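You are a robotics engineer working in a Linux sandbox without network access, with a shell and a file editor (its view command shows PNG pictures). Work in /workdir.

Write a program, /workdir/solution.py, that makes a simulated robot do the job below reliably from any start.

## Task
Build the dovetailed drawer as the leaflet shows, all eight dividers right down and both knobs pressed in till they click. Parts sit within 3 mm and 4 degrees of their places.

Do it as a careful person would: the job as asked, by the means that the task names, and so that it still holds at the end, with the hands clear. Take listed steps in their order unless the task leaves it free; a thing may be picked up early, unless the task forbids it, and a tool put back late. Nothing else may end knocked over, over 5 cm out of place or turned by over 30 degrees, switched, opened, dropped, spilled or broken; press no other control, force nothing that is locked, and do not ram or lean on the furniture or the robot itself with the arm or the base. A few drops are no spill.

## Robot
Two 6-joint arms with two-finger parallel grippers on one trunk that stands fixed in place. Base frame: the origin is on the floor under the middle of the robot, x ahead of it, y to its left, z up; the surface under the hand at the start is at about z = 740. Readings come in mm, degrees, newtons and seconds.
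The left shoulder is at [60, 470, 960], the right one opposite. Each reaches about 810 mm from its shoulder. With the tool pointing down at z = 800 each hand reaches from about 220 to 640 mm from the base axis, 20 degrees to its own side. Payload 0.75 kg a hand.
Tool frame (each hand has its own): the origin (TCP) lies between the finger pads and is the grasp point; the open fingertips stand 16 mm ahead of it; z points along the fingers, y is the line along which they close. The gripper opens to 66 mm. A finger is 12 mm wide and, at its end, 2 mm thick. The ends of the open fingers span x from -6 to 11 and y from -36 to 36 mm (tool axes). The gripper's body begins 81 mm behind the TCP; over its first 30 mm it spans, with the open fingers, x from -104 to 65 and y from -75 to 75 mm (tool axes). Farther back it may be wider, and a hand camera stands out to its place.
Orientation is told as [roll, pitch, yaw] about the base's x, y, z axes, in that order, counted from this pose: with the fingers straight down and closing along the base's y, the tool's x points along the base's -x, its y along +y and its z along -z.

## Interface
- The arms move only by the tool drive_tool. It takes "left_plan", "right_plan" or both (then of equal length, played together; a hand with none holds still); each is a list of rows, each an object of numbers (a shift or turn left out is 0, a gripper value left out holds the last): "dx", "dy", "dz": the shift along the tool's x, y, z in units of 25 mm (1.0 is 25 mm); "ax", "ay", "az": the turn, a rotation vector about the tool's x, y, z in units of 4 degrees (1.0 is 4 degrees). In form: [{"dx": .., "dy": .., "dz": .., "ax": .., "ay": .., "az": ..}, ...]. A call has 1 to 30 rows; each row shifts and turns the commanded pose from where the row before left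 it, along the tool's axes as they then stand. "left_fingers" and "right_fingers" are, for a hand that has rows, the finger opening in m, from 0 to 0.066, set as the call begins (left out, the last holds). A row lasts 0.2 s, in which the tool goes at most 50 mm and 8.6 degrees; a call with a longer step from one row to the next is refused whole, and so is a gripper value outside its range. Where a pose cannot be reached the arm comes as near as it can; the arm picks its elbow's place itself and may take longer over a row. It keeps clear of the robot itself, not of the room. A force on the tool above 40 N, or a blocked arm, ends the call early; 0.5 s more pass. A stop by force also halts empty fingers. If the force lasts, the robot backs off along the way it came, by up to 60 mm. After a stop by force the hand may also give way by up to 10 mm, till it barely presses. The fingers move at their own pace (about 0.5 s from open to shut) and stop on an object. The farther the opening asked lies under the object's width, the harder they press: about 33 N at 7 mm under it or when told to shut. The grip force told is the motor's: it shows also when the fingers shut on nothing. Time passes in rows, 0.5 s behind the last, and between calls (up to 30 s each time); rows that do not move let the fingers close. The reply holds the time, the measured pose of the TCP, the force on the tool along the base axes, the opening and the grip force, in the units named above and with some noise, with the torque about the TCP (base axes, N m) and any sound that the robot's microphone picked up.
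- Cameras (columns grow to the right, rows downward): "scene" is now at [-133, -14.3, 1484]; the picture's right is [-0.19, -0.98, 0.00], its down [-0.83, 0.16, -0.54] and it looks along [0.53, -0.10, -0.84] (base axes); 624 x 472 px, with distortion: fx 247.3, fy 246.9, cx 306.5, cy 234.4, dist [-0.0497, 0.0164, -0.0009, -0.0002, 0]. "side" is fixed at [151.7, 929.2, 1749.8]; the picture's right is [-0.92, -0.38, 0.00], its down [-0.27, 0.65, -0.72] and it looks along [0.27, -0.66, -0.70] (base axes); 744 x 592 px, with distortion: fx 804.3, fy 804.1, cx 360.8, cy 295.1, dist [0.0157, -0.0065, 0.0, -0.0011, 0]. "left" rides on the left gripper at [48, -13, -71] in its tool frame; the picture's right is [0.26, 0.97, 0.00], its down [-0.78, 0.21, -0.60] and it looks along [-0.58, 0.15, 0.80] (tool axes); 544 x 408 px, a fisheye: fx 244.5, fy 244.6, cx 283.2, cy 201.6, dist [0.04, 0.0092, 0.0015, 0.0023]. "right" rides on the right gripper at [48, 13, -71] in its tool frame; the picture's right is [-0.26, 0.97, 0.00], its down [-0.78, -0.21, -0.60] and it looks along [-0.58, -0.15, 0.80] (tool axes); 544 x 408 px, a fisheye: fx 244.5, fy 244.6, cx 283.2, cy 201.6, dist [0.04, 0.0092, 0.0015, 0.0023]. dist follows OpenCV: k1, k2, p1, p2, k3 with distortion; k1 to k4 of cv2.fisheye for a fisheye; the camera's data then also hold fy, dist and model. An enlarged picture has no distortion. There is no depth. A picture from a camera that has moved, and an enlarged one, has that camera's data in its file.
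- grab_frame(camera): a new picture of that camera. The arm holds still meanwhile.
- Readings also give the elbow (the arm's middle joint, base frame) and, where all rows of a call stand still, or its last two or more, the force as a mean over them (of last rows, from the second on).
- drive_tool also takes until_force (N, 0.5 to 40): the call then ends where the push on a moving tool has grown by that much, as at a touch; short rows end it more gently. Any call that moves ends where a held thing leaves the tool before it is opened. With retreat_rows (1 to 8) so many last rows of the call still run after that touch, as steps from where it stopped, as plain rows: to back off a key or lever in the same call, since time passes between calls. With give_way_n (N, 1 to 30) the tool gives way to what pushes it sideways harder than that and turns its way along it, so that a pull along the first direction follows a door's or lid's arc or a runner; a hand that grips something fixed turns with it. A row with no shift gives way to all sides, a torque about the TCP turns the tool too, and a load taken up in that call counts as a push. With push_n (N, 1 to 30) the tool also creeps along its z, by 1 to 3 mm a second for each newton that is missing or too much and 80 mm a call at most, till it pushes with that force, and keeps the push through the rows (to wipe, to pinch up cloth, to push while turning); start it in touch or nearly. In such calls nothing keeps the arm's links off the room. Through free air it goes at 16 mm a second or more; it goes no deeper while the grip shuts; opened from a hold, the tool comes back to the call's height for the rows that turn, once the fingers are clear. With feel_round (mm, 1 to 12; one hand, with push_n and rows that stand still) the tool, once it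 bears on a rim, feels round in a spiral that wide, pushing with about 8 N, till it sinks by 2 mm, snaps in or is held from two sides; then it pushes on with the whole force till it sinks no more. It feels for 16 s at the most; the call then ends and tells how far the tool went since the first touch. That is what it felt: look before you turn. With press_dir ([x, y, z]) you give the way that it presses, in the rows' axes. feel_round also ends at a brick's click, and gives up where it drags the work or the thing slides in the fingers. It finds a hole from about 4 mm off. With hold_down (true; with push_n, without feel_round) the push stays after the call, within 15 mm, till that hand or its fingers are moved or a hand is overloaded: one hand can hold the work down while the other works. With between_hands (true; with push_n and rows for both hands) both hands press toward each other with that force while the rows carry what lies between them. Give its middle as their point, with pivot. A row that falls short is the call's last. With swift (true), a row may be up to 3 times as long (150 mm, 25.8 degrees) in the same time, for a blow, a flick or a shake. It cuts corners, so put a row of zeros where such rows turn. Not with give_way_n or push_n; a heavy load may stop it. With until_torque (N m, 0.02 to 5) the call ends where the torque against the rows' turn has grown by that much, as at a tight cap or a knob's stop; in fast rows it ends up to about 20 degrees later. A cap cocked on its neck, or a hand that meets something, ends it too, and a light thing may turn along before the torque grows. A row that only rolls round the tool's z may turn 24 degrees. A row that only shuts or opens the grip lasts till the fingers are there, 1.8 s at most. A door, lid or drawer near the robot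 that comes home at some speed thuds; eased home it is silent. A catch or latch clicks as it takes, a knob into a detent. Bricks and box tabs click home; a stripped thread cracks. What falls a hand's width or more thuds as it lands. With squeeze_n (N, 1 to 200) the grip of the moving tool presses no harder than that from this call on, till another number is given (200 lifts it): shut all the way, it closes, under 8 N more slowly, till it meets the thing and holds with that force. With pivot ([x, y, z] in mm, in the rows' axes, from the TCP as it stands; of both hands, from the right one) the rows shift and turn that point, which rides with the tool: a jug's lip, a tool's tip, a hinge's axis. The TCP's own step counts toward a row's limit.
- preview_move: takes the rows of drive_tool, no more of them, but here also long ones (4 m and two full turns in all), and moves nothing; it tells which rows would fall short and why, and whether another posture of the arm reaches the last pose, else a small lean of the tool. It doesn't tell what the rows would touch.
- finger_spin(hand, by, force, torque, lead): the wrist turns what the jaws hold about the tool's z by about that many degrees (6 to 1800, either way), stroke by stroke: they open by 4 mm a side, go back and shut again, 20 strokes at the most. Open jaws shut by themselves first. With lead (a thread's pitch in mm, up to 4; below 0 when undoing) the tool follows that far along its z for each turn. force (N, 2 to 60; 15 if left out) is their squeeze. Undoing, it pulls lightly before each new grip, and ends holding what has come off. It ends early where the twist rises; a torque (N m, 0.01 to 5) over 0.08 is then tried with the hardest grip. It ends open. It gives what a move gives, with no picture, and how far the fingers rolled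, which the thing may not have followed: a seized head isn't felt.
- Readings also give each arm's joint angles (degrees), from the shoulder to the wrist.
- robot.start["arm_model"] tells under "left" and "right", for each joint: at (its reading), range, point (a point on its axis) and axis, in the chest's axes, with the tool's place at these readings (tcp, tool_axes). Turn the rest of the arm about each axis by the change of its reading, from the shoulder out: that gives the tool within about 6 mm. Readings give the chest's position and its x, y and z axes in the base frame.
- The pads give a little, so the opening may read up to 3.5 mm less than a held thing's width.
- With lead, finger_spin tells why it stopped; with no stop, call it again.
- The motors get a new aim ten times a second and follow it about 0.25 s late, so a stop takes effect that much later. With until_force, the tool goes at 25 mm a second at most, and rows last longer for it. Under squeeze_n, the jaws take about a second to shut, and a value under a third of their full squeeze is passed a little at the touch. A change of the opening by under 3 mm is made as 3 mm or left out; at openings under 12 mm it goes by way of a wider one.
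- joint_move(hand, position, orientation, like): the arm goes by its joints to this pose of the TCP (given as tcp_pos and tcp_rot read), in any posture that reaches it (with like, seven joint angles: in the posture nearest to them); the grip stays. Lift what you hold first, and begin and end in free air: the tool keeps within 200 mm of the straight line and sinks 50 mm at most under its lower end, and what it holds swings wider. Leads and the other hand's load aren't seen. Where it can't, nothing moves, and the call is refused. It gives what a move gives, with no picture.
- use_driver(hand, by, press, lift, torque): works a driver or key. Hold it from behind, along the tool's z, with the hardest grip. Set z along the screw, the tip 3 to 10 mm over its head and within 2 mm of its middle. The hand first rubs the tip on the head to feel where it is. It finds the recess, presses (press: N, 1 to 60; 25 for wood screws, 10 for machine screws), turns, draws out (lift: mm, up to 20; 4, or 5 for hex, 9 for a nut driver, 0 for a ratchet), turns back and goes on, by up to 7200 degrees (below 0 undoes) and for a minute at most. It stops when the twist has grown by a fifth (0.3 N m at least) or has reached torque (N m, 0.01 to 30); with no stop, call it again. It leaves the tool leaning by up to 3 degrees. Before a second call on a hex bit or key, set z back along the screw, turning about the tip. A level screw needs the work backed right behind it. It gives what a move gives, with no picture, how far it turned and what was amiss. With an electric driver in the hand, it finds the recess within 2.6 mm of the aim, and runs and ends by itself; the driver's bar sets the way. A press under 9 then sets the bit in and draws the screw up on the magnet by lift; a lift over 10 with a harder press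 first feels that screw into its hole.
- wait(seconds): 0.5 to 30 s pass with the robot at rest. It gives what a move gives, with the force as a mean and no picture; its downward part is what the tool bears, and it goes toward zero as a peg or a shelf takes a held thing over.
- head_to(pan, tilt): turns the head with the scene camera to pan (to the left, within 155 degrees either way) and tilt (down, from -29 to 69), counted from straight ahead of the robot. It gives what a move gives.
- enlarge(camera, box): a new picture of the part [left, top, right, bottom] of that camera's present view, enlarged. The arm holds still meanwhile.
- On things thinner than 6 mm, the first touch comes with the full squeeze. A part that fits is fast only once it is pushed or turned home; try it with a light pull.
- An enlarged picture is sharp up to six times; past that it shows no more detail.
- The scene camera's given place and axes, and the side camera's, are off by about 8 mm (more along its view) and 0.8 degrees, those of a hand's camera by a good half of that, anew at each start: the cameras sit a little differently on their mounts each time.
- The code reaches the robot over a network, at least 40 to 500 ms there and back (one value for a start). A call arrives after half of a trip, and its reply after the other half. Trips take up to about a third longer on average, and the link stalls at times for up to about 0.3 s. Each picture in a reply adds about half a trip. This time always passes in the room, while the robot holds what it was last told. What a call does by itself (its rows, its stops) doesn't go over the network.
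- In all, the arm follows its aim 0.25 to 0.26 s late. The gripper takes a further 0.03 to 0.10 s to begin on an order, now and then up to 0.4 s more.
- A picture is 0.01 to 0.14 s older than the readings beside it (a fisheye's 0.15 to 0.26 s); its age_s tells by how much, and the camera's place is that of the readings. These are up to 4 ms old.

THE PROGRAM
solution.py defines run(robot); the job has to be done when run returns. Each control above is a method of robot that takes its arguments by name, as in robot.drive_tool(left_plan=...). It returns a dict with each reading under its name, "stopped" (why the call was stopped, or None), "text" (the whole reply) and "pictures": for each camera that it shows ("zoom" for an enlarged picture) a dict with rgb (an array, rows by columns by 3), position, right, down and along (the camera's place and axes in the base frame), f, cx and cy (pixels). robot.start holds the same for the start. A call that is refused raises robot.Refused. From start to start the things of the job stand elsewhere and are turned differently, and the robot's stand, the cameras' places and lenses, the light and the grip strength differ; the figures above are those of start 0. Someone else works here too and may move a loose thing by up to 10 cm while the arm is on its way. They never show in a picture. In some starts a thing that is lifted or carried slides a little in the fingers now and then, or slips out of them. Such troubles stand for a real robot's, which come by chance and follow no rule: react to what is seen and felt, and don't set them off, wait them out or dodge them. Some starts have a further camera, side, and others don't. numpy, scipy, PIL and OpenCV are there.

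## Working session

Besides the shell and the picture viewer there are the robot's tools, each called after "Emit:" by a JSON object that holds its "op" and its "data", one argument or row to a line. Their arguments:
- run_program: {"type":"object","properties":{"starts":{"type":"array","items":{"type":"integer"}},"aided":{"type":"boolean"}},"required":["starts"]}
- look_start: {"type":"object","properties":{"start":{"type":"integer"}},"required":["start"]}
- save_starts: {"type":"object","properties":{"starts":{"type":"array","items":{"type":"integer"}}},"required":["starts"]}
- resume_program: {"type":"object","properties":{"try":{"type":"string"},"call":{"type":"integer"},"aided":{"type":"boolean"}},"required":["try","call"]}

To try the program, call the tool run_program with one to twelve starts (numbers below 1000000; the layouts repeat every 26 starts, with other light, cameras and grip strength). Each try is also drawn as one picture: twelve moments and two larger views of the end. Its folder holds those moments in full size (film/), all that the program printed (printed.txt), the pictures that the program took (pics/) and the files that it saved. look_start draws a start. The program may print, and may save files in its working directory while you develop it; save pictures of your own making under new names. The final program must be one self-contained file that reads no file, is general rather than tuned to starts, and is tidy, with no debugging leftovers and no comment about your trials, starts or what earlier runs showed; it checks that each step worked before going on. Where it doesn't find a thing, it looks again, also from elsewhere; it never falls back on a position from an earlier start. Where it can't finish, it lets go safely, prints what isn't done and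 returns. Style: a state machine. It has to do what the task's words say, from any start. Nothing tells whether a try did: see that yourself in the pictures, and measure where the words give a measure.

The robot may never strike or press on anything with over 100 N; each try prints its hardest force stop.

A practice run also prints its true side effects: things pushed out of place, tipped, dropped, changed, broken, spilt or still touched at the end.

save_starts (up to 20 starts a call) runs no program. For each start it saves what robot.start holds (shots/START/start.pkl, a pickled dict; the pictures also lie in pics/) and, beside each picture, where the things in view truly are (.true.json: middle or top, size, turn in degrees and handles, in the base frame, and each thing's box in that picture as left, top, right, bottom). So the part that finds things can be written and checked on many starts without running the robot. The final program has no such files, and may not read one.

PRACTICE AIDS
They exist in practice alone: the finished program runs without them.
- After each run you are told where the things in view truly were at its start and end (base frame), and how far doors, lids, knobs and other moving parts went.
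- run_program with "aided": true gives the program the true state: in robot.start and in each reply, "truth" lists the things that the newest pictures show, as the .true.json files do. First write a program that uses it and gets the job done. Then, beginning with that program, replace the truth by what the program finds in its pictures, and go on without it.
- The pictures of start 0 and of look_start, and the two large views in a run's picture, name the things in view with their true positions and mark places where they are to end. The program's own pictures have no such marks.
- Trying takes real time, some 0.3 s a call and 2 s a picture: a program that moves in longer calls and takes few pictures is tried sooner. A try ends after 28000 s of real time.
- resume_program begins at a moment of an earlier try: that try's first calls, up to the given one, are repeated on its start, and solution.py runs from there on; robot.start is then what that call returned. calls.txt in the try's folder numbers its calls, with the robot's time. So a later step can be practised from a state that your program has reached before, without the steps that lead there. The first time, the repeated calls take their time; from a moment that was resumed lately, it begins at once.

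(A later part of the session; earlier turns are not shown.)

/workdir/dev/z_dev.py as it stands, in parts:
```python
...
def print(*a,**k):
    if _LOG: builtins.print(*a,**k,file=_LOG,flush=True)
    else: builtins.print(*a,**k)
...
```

```bash
cd /workdir; cat dev/f_bench.py; cat dev/z_dev.py
```

```text
# ---------------------------------------------------------------- what stands on the table

BOARDS, DIVIDERS = ("side", "back", "face"), ("long", "short")
GROOVES = dict(side=LONG_AT, back=SHORT_AT, face=SHORT_AT)
HOSTS = dict(side=["bottom"], back=["side"], face=["side"], knob=["face"], long=["side"], short=["back", "face"])
HEAD_POSES = ((0, 52), (8, 44), (-8, 58))
SLIP = leeway(np.array([3, 0, 3]), np.array([0, 3, 0]))
SIDE_PLAY = leeway(np.array([0.6, 0, 0]))
BOARD_PLAY = leeway(np.array([0, 0.5, 0]), np.array([0, 0, 0.1]))
GIVE = leeway(np.array([0.5, 0.3, 0.5]), np.array([0.3, 0.4, 0.3]))


def stand(kind, place=(0, 0, 0)):
    return Body(kind, flat(*(EZ * TABLE + place)))


def brightness(views, body):
    """Of the top of a board."""
    points = carry(body.T, [(x, 0, WALL) for x in range(-90, 91, 10)])
    seen = [view.colours(view.pixels(points)[None])[0][view.inside(view.pixels(points))] for view in views]
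    return np.median(np.vstack(seen).sum(1))


def face_right_way(views, board):
    """Turns a standing board end for end if the grooves show in the other rim of its top."""
    rim = THICKNESS[board.kind] / 2 - 1.5
    points = carry(board.T, [(x + step, y, WALL) for x in GROOVES[board.kind] for y in (rim, -rim) for step in (-8, 0, 8)])
    contrast = np.zeros(2)
    for view in views:
        uv = view.pixels(points).reshape(-1, 6, 2)
        seen = (view.inside(uv, 2) & (view.hits(view.screens, points) > 1).reshape(-1, 6)).all(1)
        rgb = view.colours(uv)[seen].reshape(-1, 2, 3, 3)
        contrast += np.linalg.norm(rgb[:, :, 1] - rgb[:, :, ::2].mean(2), axis=2).sum(0)
    if contrast[1] > contrast[0]:
        board.T = board.T @ flat(0, 0, 0, np.pi)


def lie_right_way(views, board, others):
    """Turns a lying board over if its plain face shows grooves, or its grooved face shows none."""
    evidence, side = 0, np.sign(board.T[2, 1])
    for view in views:
        for x in GROOVES[board.kind]:
            points = carry(board.T, box(x + np.arange(-8, 9), [side * THICKNESS[board.kind] / 2], range(16, 50, 4)))
            uv = view.pixels(points).reshape(17, -1, 2)
            seen = (view.inside(uv, 2) & (view.hits(view.screens + others, points) > 1).reshape(17, -1)).all(0)
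            if seen.sum() > 2:
                light = np.log(np.median(view.colours(uv)[:, seen].sum(2), axis=1) + 60)
                evidence += min(np.abs(light[2:] - light[:-2]).max(), 0.24) - 0.12
    if evidence * side < 0:
        board.T = board.T @ about(board.solid.middle, EX * np.pi)


class Bench:
    """Keeps track of all parts by looking."""

    def __init__(self, rig):
        self.rig = rig
        self.bottom, self.back, self.face = stand("bottom"), stand("back"), stand("face")
        self.sides = [stand("side"), stand("side")]
        self.longs = [stand("long", (0, y, SLOT_FLOOR)) for y in slots(3)]
        self.shorts = [stand("short", (0, y, SLOT_FLOOR)) for y in slots(5)]
        self.knobs = [stand("knob", cradle) for cradle in CRADLES]
        # Things that stand on the table by themselves, each followed by what it carries.
        self.groups = [[stand("short_holder")] + self.shorts, [stand("long_holder")] + self.longs, [self.bottom],
                       [self.back], [self.face], self.sides[:1], self.sides[1:], [stand("tray")] + self.knobs]
        self.bodies = [body for group in self.groups for body in group]
        self.camera = self.whole = self.table_rim = None
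        self.surveyed, self.head_turns = False, 0
        self.built, self.confirmed, self.bottom.place = self.group_of(self.bottom), set(), np.eye(4)
        # Parts that have fallen or were set down: strays lie anyhow at a known place, lost ones are yet to be found.
        self.strays, self.lost = [], []

    def group_of(self, body):
        return next(group for group in self.groups if body in group)

    def seat(self, kind, place):
        """The true pose of a place in the drawer: each of its ends lies where the part that takes it stands."""
        ends, half = [], SOLIDS[kind].high[0]
        for end in carry(place, [(-half, 0, 0), (half, 0, 0)]):
            host = min((body for body in self.built if body.kind in HOSTS[kind]),
                       key=lambda body: np.linalg.norm(body.place[:3, 3] - end))
            ends.append(carry(host.T @ inverse(host.place), end))
        x, y, _ = ends[1] - ends[0]
        return flat(*np.mean(ends, axis=0)[:2], TABLE + place[2, 3], np.arctan2(y, x))

    def aim_head(self):
        """Each call takes the head to another of its poses."""
        pan, tilt = HEAD_POSES[self.head_turns % len(HEAD_POSES)]
        self.head_turns += 1
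        self.rig.call("head_to", pan=pan, tilt=tilt)
        picture = self.rig.picture("scene")
        self.camera = Frame(camera_pose(picture))
        self.whole = View(picture, self.camera)

    def zoom(self, points):
        """An enlarged view from the head that takes in these points."""
        uv, size = self.whole.pixels(np.array(points, float)), np.array([self.whole.width, self.whole.height])
        half = size / 2 * np.clip((np.ptp(uv, axis=0) / size).max(), 1 / 6, 1)
        middle = np.clip((uv.min(0) + uv.max(0)) / 2, half, size - half)
        picture = self.rig.picture("scene", np.r_[middle - half, middle + half].round())
        return View(picture, self.camera, [Body("deck", np.eye(4), DECK)] + self.rig.left.bodies() + self.rig.right.bodies())

    def zoom_on(self, bodies, margin=12):
        return self.zoom(np.vstack([body.corners(margin) for body in bodies]))

    def zoom_round(self, body, reach):
        centre, size = body.centre()[:2], reach + np.linalg.norm(body.solid.high[:2])
        return self.zoom(box(*np.c_[centre - size, centre + size], (TABLE, TABLE + WALL)))

    def hand_view(self, arm):
        picture = self.rig.picture(arm.hand)
        arm.read_camera(camera_pose(picture))
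        giver = arm.other.bodies() if arm.other.held else []
        return View(picture, Frame(arm.pose @ arm.mount), arm.fingers(arm.pose) + giver)

    def survey(self):
        """Finds everything on the table; the first time, also the true height and tilt of the head's camera."""
        first = not self.surveyed
        if first:
            self.aim_head()
        views = [self.zoom(box((225, 900), ys, (TABLE, TABLE + WALL))) for ys in ((190, 660), (-235, 235), (-660, -190))]
        top, found = TopView(views, (230, -660), (840, 660)), []
        self.table_rim = top.table_rim
        for part in list(self.strays):
            self.lose(part)
        for group in list(self.groups):
            last, others = group[0].T, found if first else [body for body in self.bodies if body not in group]
            if find(top, group, others, 6, 20 * first, known=not first, turnable=first or group is not self.built) < 0.47:
                if first:
                    raise Trouble(f"no {group[-1].kind} is to be seen")
                put(group, last)
                if group[0].kind in BOARDS:
                    self.lose(group[0])
            found += group
        if [self.back] in self.groups and [self.face] in self.groups and brightness(views, self.back) < brightness(views, self.face):
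            self.back.T, self.face.T = self.face.T, self.back.T
        fit = Fit(views, found)
        if first:
            fit.free([self.camera], self.camera.T, leeway(np.array([8, 8, 20]), 0.8))
        for group in self.groups:
            fit.slide(group, 30, 4)
        fit.refine((5, 4, 3, 2, 1, 0.8))
        for group in self.groups:
            if group[0].kind in BOARDS:
                face_right_way(views, group[0])
        self.surveyed = True
        return fit

    def anchor(self):
        """Shifts the head's camera, and all that it has seen, to where the arms' readings have them."""
        shift = np.mean([arm.chain.tool(q)[:3, 3] - arm.calibration.tool(q)[:3, 3]
                         for arm in self.rig.arms for q in [arm.calibration.last]], axis=0) * (1, 1, 0)
        for thing in self.bodies + [self.camera]:
            thing.T = pose(shift) @ thing.T
        for arm in self.rig.arms:
            arm.calibration.state[:3] += shift
        self.table_rim = self.table_rim + shift[:2]

    def locate(self, group, reach):
        """Searches for a thing round its last place, with the head's camera."""
        centre = group[0].T[:2, 3]
        top = TopView([self.zoom_round(group[0], reach)], centre - reach, centre + reach, self.table_rim)
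        if find(top, group, [body for body in self.bodies if body not in group], 3, known=True, turnable=False) < 0.45:
            raise Trouble(f"the {group[0].kind} is not where it should be")

    def look(self, arm, focus=(), doubts=None, need=()):
        """Looks with the hand, and with the head at the focus; fits the hand, its load and the things near it.

        Doubts give wider freedoms to some bodies, in their own axes. The focus, the load and the needed bodies must show."""
        views, doubts = [self.hand_view(arm)], doubts or {}
        if focus:
            views.append(self.zoom_on(focus))
        tool, load = arm.pose, [arm.held] if arm.held else []
        pads = tool @ pose(EZ * (TIP - 4))
        if load:
            self.refit_load(views[:1], arm.held, pads)
        near = [b for b in self.bodies if np.linalg.norm((b.T - tool)[:2, 3]) < 310 or b in focus]
        fit = Fit(views, near, self.bodies)
        hand = fit.free([views[0].camera] + views[0].screens + load, pose(tool[:3, 3]), arm.calibration.doubt(arm.q))
        groups = sorted((group for group in self.groups if any(body in near for body in group)),
                        key=lambda group: min(np.linalg.norm(body.T[:3, 3] - tool[:3, 3]) for body in group))
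        for group in groups[:1]:
            fit.slide(group, 2, 0.7)
        for body, freedoms in doubts.items():
            fit.free([body], body.T @ pose(body.solid.middle), freedoms)
        coarse = len(fit.value)
        for group in groups[1:]:
            fit.slide(group, 2, 0.7)
        fit.solve(coarse)
        for wall in self.built:
            if wall.kind in BOARDS and wall in self.confirmed:
                fit.free([wall], wall.T, SIDE_PLAY if wall.kind == "side" else BOARD_PLAY)
        if load:
            motion = arm.held.T @ inverse(fit.home[arm.held])
            if focus:
                self.refit_load(views, arm.held, motion @ pads)
            fit.home[arm.held] = inverse(motion) @ arm.held.T
            fit.free(load, pads, GIVE)
        fit.refine((1.2, 0.8))
        standing = [body for body in focus if body not in load]
        for bodies, least in ((standing, 0.42), (load, 0.3), (need, 0.32), (near, 0.3)):
            if bodies and fit.placed(bodies, self.loose_axes(bodies[0])) < least * clarity(bodies[0]):
                fit.undo()
                raise Missing(f"the {bodies[0].kind} is not where it should be")
        arm.calibration.learn(views[0].camera.T @ inverse(arm.mount), fit.covariance[hand, hand])
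        for holder in self.rig.arms:
            if holder.held:
                holder.grip = inverse(holder.pose) @ holder.held.T
        self.settle([body for body in self.confirmed if body not in doubts])
        return fit

    def loose_axes(self, body):
        """The axes along which a body's place has to be seen; the walls fix a divider between them lengthwise."""
        inside = (np.abs(carry(inverse(self.bottom.T), body.centre())) < (SIDE_AT, SHOULDER, WALL)).all()
        return (1,) if inside and body.kind in DIVIDERS else (0, 1)

    def refit_load(self, views, part, pads):
        """Finds how far a held part has slid between the pads."""
        start, results = part.T, []
        for scale in (1, 4):
            part.T = start
            fit = Fit(views, [part], self.bodies)
            fit.free([part], pads, SLIP * scale)
            fit.solve(bias=0.02)
            results.append((fit.placed([part]) - 0.02 * scale, part.T))
            if results[-1][0] > 0.45:
                break
        part.T = max(results, key=lambda result: result[0])[1]

    def settle(self, bodies):
        """Once the four walls stand, the other parts of the drawer go by them."""
        if self.face in self.confirmed:
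            ends = [(inverse(self.bottom.T) @ board.T - board.place)[1, 3] for board in (self.back, self.face)]
            self.bottom.T = self.bottom.T @ pose(EY * np.mean(ends))
        for body in bodies:
            if body.kind in ("knob", "long", "short"):
                body.T = self.seat(body.kind, body.place)

    def confirm(self, part):
        """The part is home; a wall keeps only its play across the drawer."""
        self.confirmed.add(part)
        if part.kind in BOARDS:
            home = self.bottom.T @ part.place if part.kind == "side" else self.seat(part.kind, part.place)
            home = flat(*(self.bottom.T @ part.place)[:3, 3], yaw_of(home))
            across = self.bottom.T[:3, 1]
            part.T = pose(across * (across @ (part.T - home)[:3, 3])) @ home
        self.settle([part])

    def slack(self):
        """How much farther apart the back and the face stand than the bottom is wide."""
        return (inverse(self.face.T) @ self.back.T)[1, 3] - 2 * SHOULDER - (THICKNESS["back"] + THICKNESS["face"]) / 2

    def take_out(self, part):
        """The part no longer stands where it stood."""
        self.confirmed.discard(part)
        for group in self.groups + [self.strays, self.lost]:
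            if part in group:
                group.remove(part)
        self.groups = [group for group in self.groups if group]

    def lose(self, part):
        self.take_out(part)
        self.bodies = [body for body in self.bodies if body is not part]
        self.lost.append(part)

    def add_stray(self, part):
        self.take_out(part)
        self.bodies = [body for body in self.bodies if body is not part] + [part]
        self.groups.append([part])
        self.strays.append(part)

    def free_places(self, part):
        """Poses in which the part could stand clear of all else; those that are near to both arms come first."""
        others = [body for body in self.bodies if body is not part]
        room, outline = Room(others), spots(*np.c_[part.solid.low, part.solid.high][:2], 15)
        places = [tray.T @ pose(cradle) for tray in others for cradle in CRADLES if (tray.kind, part.kind) == ("tray", "knob")]
        places = [T for T in places if not overlap(Body(part.kind, T), others)]
        for spot in sorted(spots((280, 520), (-440, 440), 20), key=lambda spot: abs(spot - 250)):
            for yaw in np.arange(8) * np.pi / 4:
                points = spot + np.exp(1j * yaw) * outline
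                if points.real.min() > 230 and not room.lack(points, 15).any():
                    places.append(flat(spot.real, spot.imag, TABLE - part.solid.low[2], yaw))
        return places

# ================================================================ dev harness
import pickle,time,io,os,traceback
np.set_printoptions(precision=1,suppress=True,linewidth=200,floatmode='fixed',sign=' ')
D6=np.array([1,1,1,1/DEG,1/DEG,1/DEG])
class Proxy:
    def __init__(s,robot,n): s.r,s.n,s.start,s.Refused=robot,n,robot.start,robot.Refused
    def __getattr__(s,k):
        f=getattr(s.r,k)
        def g(**a):
            s.n+=1; r=f(**a)
            if r.get('stopped'): print('   STOP',s.n,r['stopped'])
            for key in r:
                if key not in s.r.start and key not in ('stopped','text','pictures','truth') and 'mean' not in key and 'allow a turn' not in key and k not in ('grab_frame','enlarge'): print('   NOTE',s.n,key,str(r[key])[:200])
            return r
        return g
import builtins
_LOG=open('log.txt','w') if __name__!='__main__' and 'load' not in globals() else None
def print(*a,**k):
    if _LOG: builtins.print(*a,**k,file=_LOG,flush=True)
    else: builtins.print(*a,**k)
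def _shared():
    d={('solid',k):v for k,v in SOLIDS.items()}
    d.update({('cls',k):v for k,v in globals().items() if isinstance(v,type) and v.__module__==__name__})
    d.update({('f',k):v for k,v in FINGERS.items()}); d.update({('palm',0):PALM,('link',0):LINK,('deck',0):DECK})
    return d
def dump(state,robot,name):
    ids={id(v):k for k,v in _shared().items()}; ids[id(robot)]=('robot',0)
    class P(pickle.Pickler):
        def persistent_id(s,o):
            if isinstance(o,np.ndarray) and o.ndim==3 and o.size>1e5: return ('big',0)
            return ids.get(id(o))
    with open(name,'wb') as f: P(f).dump(state)
def undump(f,robot):
    d=_shared(); d['robot',0]=robot; d['big',0]=None
    class U(pickle.Unpickler):
        def persistent_load(s,k): return d[tuple(k)]
    return U(f).load()
def draw(view,fit):
    im=np.clip(view.rgb,0,255).astype(np.uint8)[:,:,::-1].copy()
    for e in fit.edges:
        if e.view is view:
            for (u,v),s in zip(view.pixels(e.points()),e.support()):
                cv2.circle(im,(int(u*16),int(v*16)),12,(0,255,0) if s>.5 else (255,255,0) if s>.2 else (0,0,255),-1,cv2.LINE_AA,4)
    return im
CUR={}
def status():
    b=CUR.get('b'); o=''
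    try:
        if b.arm and b.arm.held: o=' off '+str(b.offset()*D6)
    except Exception: pass
    return o
_look=Bench.look
def look(self,arm,*a,**k):
    T0,G0,t=arm.pose,arm.grip,time.time(); n=self.rig.robot.n
    if DUMP_LOOKS: dump((self,arm,a,k),self.rig.robot,f'lk_{n:04d}.pkl')
    try: fit=_look(self,arm,*a,**k)
    except Trouble as e: print('  look',n,'FAILED',e); raise
    part=CUR['b'].jobs[0].part if CUR['b'].jobs else None
    print('  look',n,'corr',twist(T0,arm.pose)*D6,'sup',' '.join('%.2f'%fit.support(view=v)[0] for v in fit.views),*(['part %.2f/%d'%fit.support([part]),'pl %.2f'%fit.placed([part]),'foc %.2f'%fit.placed([b for b in (a[0] if a else ()) if b is not arm.held])] if part else []),*(['grip',twist(np.eye(4),arm.grip@inverse(G0))*D6] if arm.held else []),status(),'%.0fs'%(time.time()-t))
    with open('groups.txt','a') as f: f.write(repr((n,[(g[0].kind,round(float(fit.support(g)[0]),2),fit.support(g)[1]) for g in self.groups if fit.support(g)[1]]))+'\n')
    ims=[draw(v,fit) for v in fit.views]; h=ims[0].shape[0]
    cv2.imwrite(f'L_{n:04d}.jpg',np.hstack([cv2.resize(i,(i.shape[1]*h//i.shape[0],h),interpolation=cv2.INTER_AREA) for i in ims]),[1,88])
    return fit
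Bench.look=look
_mend=Builder.mend_for
def mend_for(self,*a):
    m=_mend(self,*a); print('checked',self.job.name,self.offset()*D6,self.end_heights(),'slack %.1f'%self.bench.slack() if self.job.kind=='face' else '','->',m and m.__name__); return m
Builder.mend_for=mend_for
_follow=Arm.follow
def follow(self,path,*a,**k):
    q0=self.q
    try: _follow(self,path,*a,**k)
    finally:
        with open('moves.txt','a') as f: f.write(repr((self.rig.robot.n,self.hand,k.get('learning',.3)>0,self.held.kind if self.held else '',[np.round(v/DEG,3).tolist() for v in (q0,path[-1],self.q,self.chain.joints(self.aim),self.heading*DEG)]))+'\n')
        if VERBOSE: print('  move',self.rig.robot.n,self.hand[0],len(path),'miss',twist(self.calibration.tool(path[-1]),self.pose)*D6,'F',np.round(self.rig.reply[self.hand+'_contact_force']),'w',self.opening,status())
Arm.follow=follow
VERBOSE=True; DUMP_LOOKS=True; RESUME=None; STOP=lambda b,state:False; PATCH=lambda b,state:state
def run(robot):
    t=time.time()
    if RESUME:
        robot=Proxy(robot,RESUME[1]); state=undump(io.BytesIO(RESUME[0]),robot); b=state.__self__
        CUR["b"]=b; state=PATCH(b,state)
    else:
        robot=Proxy(robot,0); b=Builder(robot); state=b.begin
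    CUR['b']=b
    while state and not STOP(b,state):
        dump(state,robot,f'ck_{robot.n:04d}_{state.__name__}.pkl')
        print(f'[{robot.n}] {state.__name__}',b.jobs[0].name if b.jobs else '','t=%.0f real=%.0f'%(b.rig.reply['t'],time.time()-t))
        if state.__name__=='reach':
            g=b.job.grasp; print('  grasp',g.arm.hand,'tilt %.0f at %.0f open %.0f/%.0f cost %.1f'%(np.arcsin(g.hold[0,2])/DEG,carry(g.hold,(2.5,0,TIP))[0],g.opening,g.release,g.cost),'drop',g.drop,'top',g.from_top,'inner',(lambda S:(S[:3,3]-g.arm.chain.shoulder)@S[:3,0]*g.lead<0)(b.bench.seat(b.job.kind,b.job.place)@g.flip),'unseen',g.hold[0,0]*g.lead<0)
        try: state=b.step(state) if hasattr(b,'step') else state()
        except Exception:
            print(traceback.format_exc()[-900:]); builtins.print(traceback.format_exc()[-400:]); break
    print('END real %.0f'%(time.time()-t)); builtins.print('END real %.0f left %d'%(time.time()-t,len(b.jobs)),[(j.name,j.troubles) for j in b.done+b.jobs if j.troubles])
_step=Builder.step
def step(self,state):
    def f():
        try: return state()
        except Trouble: raise
        except Exception: print('Error',traceback.format_exc()[-900:]); builtins.print(traceback.format_exc()[-400:]); raise
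    class S:
        def __call__(s): return f()
        def __eq__(s,o): return state==o
    return _step(self,S())
Builder.step=step
DROPS=None
_lift=Builder.lift_out
def lift_out(self):
    j=self.job; arm=self.arm
    if DROPS and not j.troubles and not j.stopovers and DROPS(self):
        r=np.random.default_rng(int(abs(arm.pose[0,3])*1000)); h=r.uniform(25,75); T=lifted(arm.pose,h); arm.line(T,10,learning=0)
        v=r.normal(size=3)*(14,4,6)*DEG*min(1,h/60); s=r.normal(size=3)*(12,12,0)*(h>45); print('   DROP',j.name,'h %.0f'%h,v/DEG,s)
        arm.line(pose(s)@about(arm.held.centre(),arm.held.T[:3,:3]@v)@T,10,learning=0)
        arm.set_fingers(40); arm.set_fingers(0); raise Trouble('dropped on purpose')
    _lift(self)
Builder.lift_out=lift_out
_find=Fallen.find
def ffind(self,*a):
    s=_find(self,*a); p=self.part; print('   fallen',p.kind,'%.2f'%s,p.centre(),Rotation.from_matrix(p.T[:3,:3]).as_euler('ZYX',degrees=True))
    if _LOG and len(self.views)>1:
        fit=Fit(self.views,[p],self.others); fit.gather(4); [e.search(4) for e in fit.edges]; ims=[draw(v,fit) for v in self.views]; h=ims[0].shape[0]
        cv2.imwrite(f'F_{CUR["b"].rig.robot.n:04d}.jpg',np.hstack([cv2.resize(i,(i.shape[1]*h//i.shape[0],h),interpolation=cv2.INTER_AREA) for i in ims]),[1,88])
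    return s
Fallen.find=ffind
_de=Builder.look
def _lk(self):
    r=_de(self)
    if self.job.kind in('long','short'): print('     ends',self.divider_ends().ravel())
    return r
Builder.look=_lk

MOVES=None
def _shift(b,group,what):
    r=np.random.default_rng(int(abs(group[0].T[0,3])*1000)); a=r.uniform(0,2*np.pi); d=r.uniform(10,100); yaw=r.normal()*10
    T=pose((d*np.cos(a),d*np.sin(a),0))@about(group[0].T[:3,3],EZ*yaw*DEG)@group[0].T
    if T[0,3]>300: print('   MOVED',what,'%.0f at %.0f yaw %.0f'%(d,a/DEG,yaw)); put(group,T)
_pg=Builder.plan_grasp
def plan_grasp(self,parts):
    j=self.job
    if MOVES and not j.troubles and not j.stopovers and MOVES(self): _shift(self,self.bench.group_of(parts[0]),j.name)
    return _pg(self,parts)
Builder.plan_grasp=plan_grasp
_cal=Builder.calibrate
def calibrate(self):
    r=_cal(self)
    if MOVES and MOVES(self): _shift(self,self.bench.built,'bottom')
    return r
Builder.calibrate=calibrate
```

```bash
cd /workdir; for s in 117 124; do echo == $s; grep -v "^  move" runs/050_start$s/log.txt | tail -70 | cut -c1-190; done
```

```text
== 117
[123] choose the near side t=276 real=336
[123] reach the near side t=276 real=338
  grasp right tilt 0 at 20 open 19/34 cost 21.7 drop 0 top True inner True unseen True
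  look 125 corr [-1.0 -0.8  0.3  0.0 -0.2  0.2] sup 0.50 0.69 part 0.56/879 pl 0.50 foc 0.50  3s
[127] take the near side t=286 real=348
  look 128 corr [-0.0  0.1  0.0  0.0 -0.1 -0.0] sup 0.47 part 0.33/341 pl 0.32 foc 0.60  3s
the near side: the fingers don't come down round it
[130] recover the near side t=293 real=358
[134] survey the near side t=300 real=367
[138] choose the near side t=305 real=386
[138] search the near side t=305 real=386
   fallen side 0.67 [ 533.2 -199.7  762.6] [ 3.9 -0.5 41.9]
  look 140 corr [ 0.2  0.4 -0.6  0.1  0.0 -0.1] sup 0.58 part 0.00/0 pl 0.60 foc 0.60  3s
   fallen side 0.56 [ 530.7 -199.1  765.2] [ 4.0 -0.2 41.6]
[141] choose the near side t=323 real=417
[141] reach the near side t=323 real=423
  grasp right tilt 0 at 20 open 19/34 cost 41.9 drop 0 top True inner True unseen True
  look 143 corr [-0.1 -0.9 -0.4 -0.1  0.1 -0.0] sup 0.42 0.55 part 0.50/894 pl 0.46 foc 0.46  6s
[145] take the near side t=335 real=436
  look 146 corr [-0.2  0.0 -0.3 -0.0  0.0 -0.0] sup 0.37 part 0.33/364 pl 0.32 foc 0.60  3s
the near side: the fingers don't come down round it
[148] recover the near side t=341 real=445
[151] survey the near side t=347 real=450
[155] choose the near side t=352 real=470
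[155] search the near side t=352 real=470
   fallen side 0.74 [ 529.4 -182.2  758.8] [ 4.8 -0.1 67.3]
  look 157 corr [ 0.3  0.7  0.5 -0.0 -0.0  0.1] sup 0.60 part 0.00/0 pl 0.60 foc 0.60  2s
   fallen side 0.64 [ 531.0 -182.7  756.7] [ 4.7 -0.2 65.4]
[158] choose the near side t=371 real=494
[158] draw_clear the near side t=371 real=495
  look 159 corr [ 0.6 -0.2  0.3  0.2  0.1  0.0] sup 0.52 0.62 part 0.62/860 pl 0.64 foc 0.64  4s
[167] search the near side t=390 real=516
   fallen side 0.79 [ 524.1 -173.2  761.2] [   4.6    0.5 -109.5]
  look 170 corr [-0.0 -0.2 -0.4 -0.0 -0.1  0.0] sup 0.58 part 0.00/0 pl 0.60 foc 0.60  2s
   fallen side 0.69 [ 530.1 -174.9  754.6] [ 4.7 -0.2 70.9]
[171] choose the near side t=404 real=536
[171] draw_clear the near side t=404 real=537
  look 172 corr [-0.1 -0.0  0.1  0.0  0.1  0.1] sup 0.57 0.64 part 0.74/874 pl 0.58 foc 0.58  3s
[180] search the near side t=421 real=553
   fallen side 0.65 [ 493.9 -145.4  768.2] [   3.8    3.8  166.1]
  look 183 corr [ 0.0  0.2 -0.5 -0.0 -0.0 -0.1] sup 0.60 part 0.00/0 pl 0.60 foc 0.60  2s
   fallen side 0.35 [ 499.8 -143.6  772.2] [  4.5   0.8 -14.0]
the near side: the fallen side is not to be seen
[184] recover the near side t=436 real=577
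[186] survey the near side t=443 real=581
[190] choose the near side t=448 real=604
[190] search the near side t=448 real=604
   fallen side 0.66 [ 492.3 -143.7  774.7] [  2.6   8.6 -14.3]
  look 192 corr [-0.2  0.5  0.6 -0.1 -0.0 -0.0] sup 0.56 part 0.00/0 pl 0.60 foc 0.60  2s
   fallen side 0.51 [ 524.6 -170.0  747.1] [ 4.8 -0.2 87.8]
[193] choose the near side t=466 real=636
[193] draw_clear the near side t=466 real=638
  look 194 corr [-0.4 -0.0 -0.1  0.1  0.0  0.0] sup 0.55 0.58 part 0.68/751 pl 0.45 foc 0.45  3s
[202] search the near side t=485 real=656
   fallen side 0.68 [ 501.6 -149.6  745.8] [ 5.2 -0.1 86.0]
  look 205 corr [-0.0 -0.2 -0.2 -0.1 -0.1 -0.0] sup 0.59 part 0.00/0 pl 0.60 foc 0.60  2s
   fallen side 0.48 [ 499.8 -149.3  747.3] [ 5.2 -0.0 89.3]
the near side: the fallen side is not to be seen
[206] recover the near side t=500 real=684
[208] survey the near side t=506 real=687
[212] choose the near side t=511 real=712
[212] search the near side t=511 real=712
   fallen side 0.69 [ 503.0 -149.9  744.2] [ 5.4 -0.4 85.8]
  look 214 corr [ 0.2 -0.1 -0.0  0.2 -0.1 -0.1] sup 0.61 part 0.00/0 pl 0.60 foc 0.60  2s
   fallen side 0.69 [ 500.5 -149.7  747.2] [  5.2   0.2 -97.0]
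[215] choose the near side t=529 real=736
[215] draw_clear the near side t=529 real=737
  look 216 FAILED the side is not where it should be
the near side: the side is not where it should be
END real 745
== 124
[812] check short divider 1 t=1489 real=2126
  look 812 corr [-0.1 -0.1  0.5  0.0 -0.1 -0.0] sup 0.72 0.80 part 0.84/301 pl 0.58 foc 0.75  4s
checked short divider 1 [ 0.4 -0.1  0.3  0.0 -0.0  0.1] [ 0.2  0.3]  -> None
[814] choose long divider 3 t=1489 real=2130
[814] revisit long divider 3 t=1489 real=2130
[814] check long divider 3 t=1489 real=2130
  look 814 corr [ 0.1 -0.1  0.3  0.0 -0.0 -0.0] sup 0.72 0.80 part 0.80/345 pl 0.64 foc 0.75  4s
checked long divider 3 [ 0.2 -0.1 -0.0 -0.0  0.0 -0.0] [-0.0 -0.1]  -> None
[816] choose long divider 2 t=1489 real=2134
[816] revisit long divider 2 t=1489 real=2134
[816] check long divider 2 t=1489 real=2134
  look 816 corr [ 0.0 -0.0  0.4  0.0 -0.0 -0.0] sup 0.71 0.80 part 0.75/375 pl 0.53 foc 0.75  4s
checked long divider 2 [ 0.2 -0.1  2.7  0.0 -1.1 -0.0] [ 0.5  5.0]  -> press_down
[818] press_down long divider 2 t=1489 real=2138
  look 820 corr [ 0.3  0.3 -0.2  0.1 -0.1 -0.1] sup 0.70 0.79 part 0.71/366 pl 0.56 foc 0.74  4s
[827] check long divider 2 t=1508 real=2162
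  look 827 corr [ 0.1  0.0 -0.8  0.1 -0.0 -0.0] sup 0.71 0.77 part 0.79/351 pl 0.64 foc 0.73  3s
checked long divider 2 [-0.2 -0.3  0.3  0.0  0.0  0.0] [ 0.3  0.2]  -> None
[829] choose long divider 1 t=1508 real=2165
[829] revisit long divider 1 t=1508 real=2165
[829] check long divider 1 t=1508 real=2165
  look 829 corr [ 0.2 -0.1 -0.4  0.0  0.0 -0.0] sup 0.72 0.77 part 0.82/172 pl 0.79 foc 0.74  4s
checked long divider 1 [-0.1  0.3 -0.0  0.0  0.0  0.1] [ 0.1 -0.1]  -> None
[831] choose knob 2 t=1508 real=2169
[831] revisit knob 2 t=1508 real=2169
  look 833 FAILED the knob is not where it should be
knob 2: the knob is not where it should be
[835] recover knob 2 t=1516 real=2176
[837] survey knob 2 t=1518 real=2179
[841] choose knob 2 t=1525 real=2196
[841] revisit knob 2 t=1525 real=2196
  look 843 FAILED the knob is not where it should be
knob 2: the knob is not where it should be
[845] recover knob 2 t=1541 real=2209
[847] survey knob 2 t=1544 real=2212
[851] choose knob 2 t=1550 real=2225
[851] revisit knob 2 t=1550 real=2225
  look 853 FAILED the knob is not where it should be
knob 2: the knob is not where it should be
[855] recover knob 2 t=1566 real=2237
[857] survey knob 2 t=1569 real=2239
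[861] choose knob 2 t=1576 real=2253
[861] revisit knob 2 t=1576 real=2253
  look 863 FAILED the knob is not where it should be
knob 2: the knob is not where it should be
[865] recover knob 2 t=1591 real=2265
[867] survey knob 2 t=1594 real=2268
[871] choose knob 2 t=1600 real=2282
[871] revisit knob 2 t=1600 real=2282
  look 873 FAILED the knob is not where it should be
knob 2: the knob is not where it should be
[875] recover knob 2 t=1616 real=2294
[877] survey knob 2 t=1619 real=2295
[881] choose knob 2 t=1626 real=2309
[881] revisit knob 2 t=1626 real=2309
  look 883 FAILED the knob is not where it should be
knob 2: the knob is not where it should be
[885] recover knob 2 t=1642 real=2321
[887] survey knob 2 t=1645 real=2322
[891] choose knob 2 t=1652 real=2337
[891] revisit knob 2 t=1652 real=2337
  look 893 FAILED the knob is not where it should be
knob 2: the knob is not where it should be
[895] recover knob 2 t=1668 real=2347
[897] survey knob 2 t=1672 real=2348
[901] choose knob 2 t=1678 real=2363
[901] revisit knob 2 t=1678 real=2363
  look 903 FAILED the knob is not where it should be
knob 2: the knob is not where it should be
END real 2374
```

```bash
cd /workdir; grep -v "^  move" runs/050_start124/log.txt | grep -n "knob 2" | head -40 | cut -c1-190; echo; awk '/choose knob 2/{f=1} /choose long divider 1/{if(f) exit} f' runs/050_start124/log.txt | cut -c1-200 | head -90
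```

```text
161:[350] choose knob 2 t=628 real=829
162:[350] reach knob 2 t=628 real=829
165:[355] take knob 2 t=640 real=839
168:[362] bring knob 2 t=651 real=848
170:[365] start_knob knob 2 t=656 real=857
174:[381] release knob 2 t=683 real=895
175:[383] check knob 2 t=688 real=899
177:checked knob 2 [-2.4 -1.4  0.5 -0.3  0.2  0.1] [ 0.6  0.5]  -> pinch_knob
178:[385] pinch_knob knob 2 t=688 real=903
180:knob 2: the knob is not where it should be
181:[389] recover knob 2 t=696 real=915
182:[391] survey knob 2 t=698 real=917
183:[395] choose knob 2 t=704 real=948
184:[395] revisit knob 2 t=704 real=948
186:[399] check knob 2 t=722 real=962
188:checked knob 2 [ 1.3 -0.2 -0.1  0.0 -0.0  0.3] [-0.1 -0.1]  -> None
471:[831] choose knob 2 t=1508 real=2169
472:[831] revisit knob 2 t=1508 real=2169
474:knob 2: the knob is not where it should be
475:[835] recover knob 2 t=1516 real=2176
476:[837] survey knob 2 t=1518 real=2179
477:[841] choose knob 2 t=1525 real=2196
478:[841] revisit knob 2 t=1525 real=2196
480:knob 2: the knob is not where it should be
481:[845] recover knob 2 t=1541 real=2209
482:[847] survey knob 2 t=1544 real=2212
483:[851] choose knob 2 t=1550 real=2225
484:[851] revisit knob 2 t=1550 real=2225
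486:knob 2: the knob is not where it should be
487:[855] recover knob 2 t=1566 real=2237
488:[857] survey knob 2 t=1569 real=2239
489:[861] choose knob 2 t=1576 real=2253
490:[861] revisit knob 2 t=1576 real=2253
492:knob 2: the knob is not where it should be
493:[865] recover knob 2 t=1591 real=2265
494:[867] survey knob 2 t=1594 real=2268
495:[871] choose knob 2 t=1600 real=2282
496:[871] revisit knob 2 t=1600 real=2282
498:knob 2: the knob is not where it should be
499:[875] recover knob 2 t=1616 real=2294

[350] choose knob 2 t=628 real=829
[350] reach knob 2 t=628 real=829
  grasp right tilt 35 at -16 open 46/46 cost 3.0 drop 0 top True inner True unseen True
  move 352 r 37 miss [ 1.1 -0.6  1.3 -0.4 -0.3 -0.2] F [-17.0  -3.0   2.0] w 46.0 
  look 353 corr [ 0.2  0.6 -0.5  0.0 -0.1  0.0] sup 0.56 0.71 part 0.56/138 pl 0.53 foc 0.59  3s
[355] take knob 2 t=640 real=839
  move 356 r 5 miss [-0.6  0.5  0.2 -0.0  0.0  0.1] F [ 2.0  1.0  4.0] w 46.0 
  look 356 corr [-0.1  0.3  0.1  0.0 -0.0 -0.0] sup 0.57 part 0.45/90 pl 0.42 foc 0.60  1s
  move 358 r 8 miss [ 1.2 -0.5  1.9 -0.1  0.3 -0.2] F [-15.0  -1.0   4.0] w 46.0 
  move 359 r 7 miss [ 0.3 -1.2 -0.2 -0.1 -0.0  0.3] F [-14.0  -1.0   5.0] w 46.0 
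  move 361 r 8 miss [ 0.3 -0.2  0.4  0.2 -0.1  0.2] F [ 6.0  1.0 -6.0] w 22.5  off [-277.9 -418.3   63.7   -0.3   -0.6  -70.9]
  look 361 corr [-0.1  0.2  0.1 -0.0 -0.0 -0.0] sup 0.61 part 0.60/98 pl 0.56 foc 0.60 grip [ 0.3 -0.1 -0.6  0.0  0.7 -0.0]  off [-277.7 -418.2   64.7   -0.8   -1.2  -70.9] 2s
[362] bring knob 2 t=651 real=848
  move 363 r 23 miss [ 0.8 -1.0  0.3  0.4 -0.5  0.4] F [-7.0 -5.0  2.0] w 22.5  off [-30.9  -0.7  63.5  -0.5  -0.3   0.4]
  look 363 corr [-0.5  0.0 -0.4 -0.5 -0.1  0.0] sup 0.67 0.78 part 0.65/166 pl 0.59 foc 0.74 grip [-0.1  0.0 -0.2 -0.0  0.0  0.0]  off [-31.2  -0.2  63.0  -0.6   0.1   0.4] 4s
[365] start_knob knob 2 t=656 real=857
  move 366 r 6 miss [ 0.8  1.5  0.6  0.1 -0.3  0.1] F [-5.0 -5.0  5.0] w 22.5  off [-20.5  -0.8   5.6  -0.3  -0.1   0.1]
  look 366 corr [-0.1  0.0 -0.0  0.0 -0.0 -0.0] sup 0.68 0.78 part 0.72/160 pl 0.66 foc 0.74 grip [ 0.1 -0.0 -0.0 -0.0 -0.4  0.0]  off [-20.5  -0.8   5.5  -0.3   0.3   0.1] 3s
  move 369 r 7 miss [ 1.5 -0.0  0.3  0.4 -0.2 -0.3] F [-5.0 -5.0  4.0] w 22.5  off [-13.0  -1.7   0.5  -0.2  -0.3  -0.3]
  move 370 r 8 miss [-0.6 -0.2  0.6  0.0 -0.2 -0.1] F [-6.0 -5.0  4.0] w 22.5  off [-13.1   0.5   0.6  -0.2  -0.0  -0.1]
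  move 371 r 8 miss [-0.5 -0.8 -0.7 -0.4  0.2  0.2] F [-4.0 -5.0  4.0] w 22.5  off [-13.9   0.6  -0.9   0.2   0.4   0.2]
  move 372 r 8 miss [ 0.3 -0.4  1.1  0.1 -0.2 -0.0] F [-4.0 -5.0  4.0] w 22.5  off [-13.4  -0.3   1.2  -0.2  -0.1  -0.0]
  look 372 corr [-0.0  0.0  0.0  0.0 -0.1 -0.0] sup 0.69 0.78 part 0.73/154 pl 0.68 foc 0.74 grip [ 0.0 -0.0  0.1  0.0 -0.2 -0.0]  off [-13.3  -0.4   1.1  -0.3   0.0  -0.0] 4s
  move 375 r 8 miss [ 0.5  0.3  0.9  0.1 -0.4  0.4] F [-5.0 -6.0  4.0] w 22.5  off [-12.7  -0.4   0.9  -0.4  -0.1   0.4]
  move 376 r 8 miss [ 0.6 -0.2  0.8 -0.0  0.1 -0.1] F [-5.0 -5.0  5.0] w 22.5  off [-13.3  -0.7   0.7   0.1   0.0  -0.1]
  move 377 r 8 miss [-1.6  0.9  0.4 -0.0  0.1  0.1] F [-5.0 -6.0  5.0] w 22.5  off [-12.0   1.6   0.4   0.1   0.0   0.1]
  move 378 r 8 miss [-0.1 -0.7  0.5  0.1 -0.1 -0.3] F [-4.0 -6.0  5.0] w 22.5  off [-13.7  -0.1   0.5  -0.1  -0.1  -0.3]
  move 379 r 9 miss [ 0.7 -3.1  0.3 -0.3 -0.1 -0.1] F [-6.0 -6.0  3.0] w 22.5  off [-3.2 -0.6  0.2 -0.1  0.3 -0.1]
  look 379 corr [ 0.1 -0.2 -0.1  0.1 -0.1 -0.1] sup 0.69 0.78 part 0.69/132 pl 0.64 foc 0.74 grip [ 0.0 -0.0 -0.0  0.0  0.1 -0.0]  off [-4.8 -0.8  0.1 -0.2  0.1  0.1] 6s
[381] release knob 2 t=683 real=895
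  move 383 r 6 miss [ 0.2 -1.2 -0.9 -0.2 -0.0 -0.3] F [-0.0  0.0 -7.0] w 46.5 
[383] check knob 2 t=688 real=899
  look 383 corr [ 0.5  0.3  0.2 -0.1 -0.1 -0.0] sup 0.68 0.76 part 0.21/110 pl 0.24 foc 0.73  5s
checked knob 2 [-2.4 -1.4  0.5 -0.3  0.2  0.1] [ 0.6  0.5]  -> pinch_knob
[385] pinch_knob knob 2 t=688 real=903
  move 386 r 22 miss [-1.3 -2.3 -0.4 -0.3 -0.1 -0.2] F [ 8.0  9.0 -3.0] w 66.0 
  look 387 FAILED the knob is not where it should be
knob 2: the knob is not where it should be
[389] recover knob 2 t=696 real=915
  move 390 r 1 miss [ 0.3 -0.0 -0.1  0.0  0.0  0.1] F [ 8.0 10.0 -4.0] w 66.0 
[391] survey knob 2 t=698 real=917
  move 392 r 23 miss [ 1.3 -0.8  0.2  0.1 -0.2  0.2] F [-7.0  4.0 -4.0] w 66.0 
[395] choose knob 2 t=704 real=948
[395] revisit knob 2 t=704 real=948
  move 396 r 28 miss [ 0.5 -0.5  1.9  0.1 -0.2 -0.1] F [-6.0 -9.0  1.0] w 66.0 
  look 397 corr [ 0.3  0.4  0.4  0.1 -0.1 -0.0] sup 0.70 0.77 part 0.16/61 pl 0.23 foc 0.73  4s
[399] check knob 2 t=722 real=962
  look 399 corr [ 0.1  0.3  0.1  0.0 -0.0  0.0] sup 0.71 0.78 part 0.29/48 pl 0.32 foc 0.74  7s
checked knob 2 [ 1.3 -0.2 -0.1  0.0 -0.0  0.3] [-0.1 -0.1]  -> None
```

```bash
cd /workdir; cat dev/mont.py | head -30; ls runs/050_start124/L_03[789]*; python - <<'E'
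import cv2,numpy as np
d='runs/050_start124/'
ims=[cv2.imread(d+f'L_{n:04d}.jpg') for n in (379,383,399)]
print([i.shape for i in ims])
w=max(i.shape[1] for i in ims)
im=np.vstack([cv2.copyMakeBorder(i,0,0,0,w-i.shape[1],0) for i in ims])
cv2.imwrite('pics/m.png',cv2.resize(im,None,fx=1.3,fy=1.3))
E
```

```text
import sys,cv2,numpy as np
# usage: mont.py cols width files...
cols,w=int(sys.argv[1]),int(sys.argv[2]); ims=[]
for f in sys.argv[3:]:
    im=cv2.imread(f); s=w/im.shape[1]; im=cv2.resize(im,None,fx=s,fy=s,interpolation=cv2.INTER_AREA if s<1 else cv2.INTER_CUBIC)[:, :w]
    cv2.putText(im,f.split('/')[-1][:-4],(4,14),0,0.45,(0,255,0),1); ims.append(im)
h=max(i.shape[0] for i in ims); ims=[cv2.copyMakeBorder(i,0,h-i.shape[0],0,w-i.shape[1],0) for i in ims]
while len(ims)%cols: ims.append(np.zeros_like(ims[0]))
cv2.imwrite('/workdir/pics/m.png',np.vstack([np.hstack(ims[i:i+cols]) for i in range(0,len(ims),cols)]))
runs/050_start124/L_0372.jpg
runs/050_start124/L_0379.jpg
runs/050_start124/L_0383.jpg
runs/050_start124/L_0397.jpg
runs/050_start124/L_0399.jpg
[(408, 1084, 3), (408, 1084, 3), (408, 1084, 3)]
```

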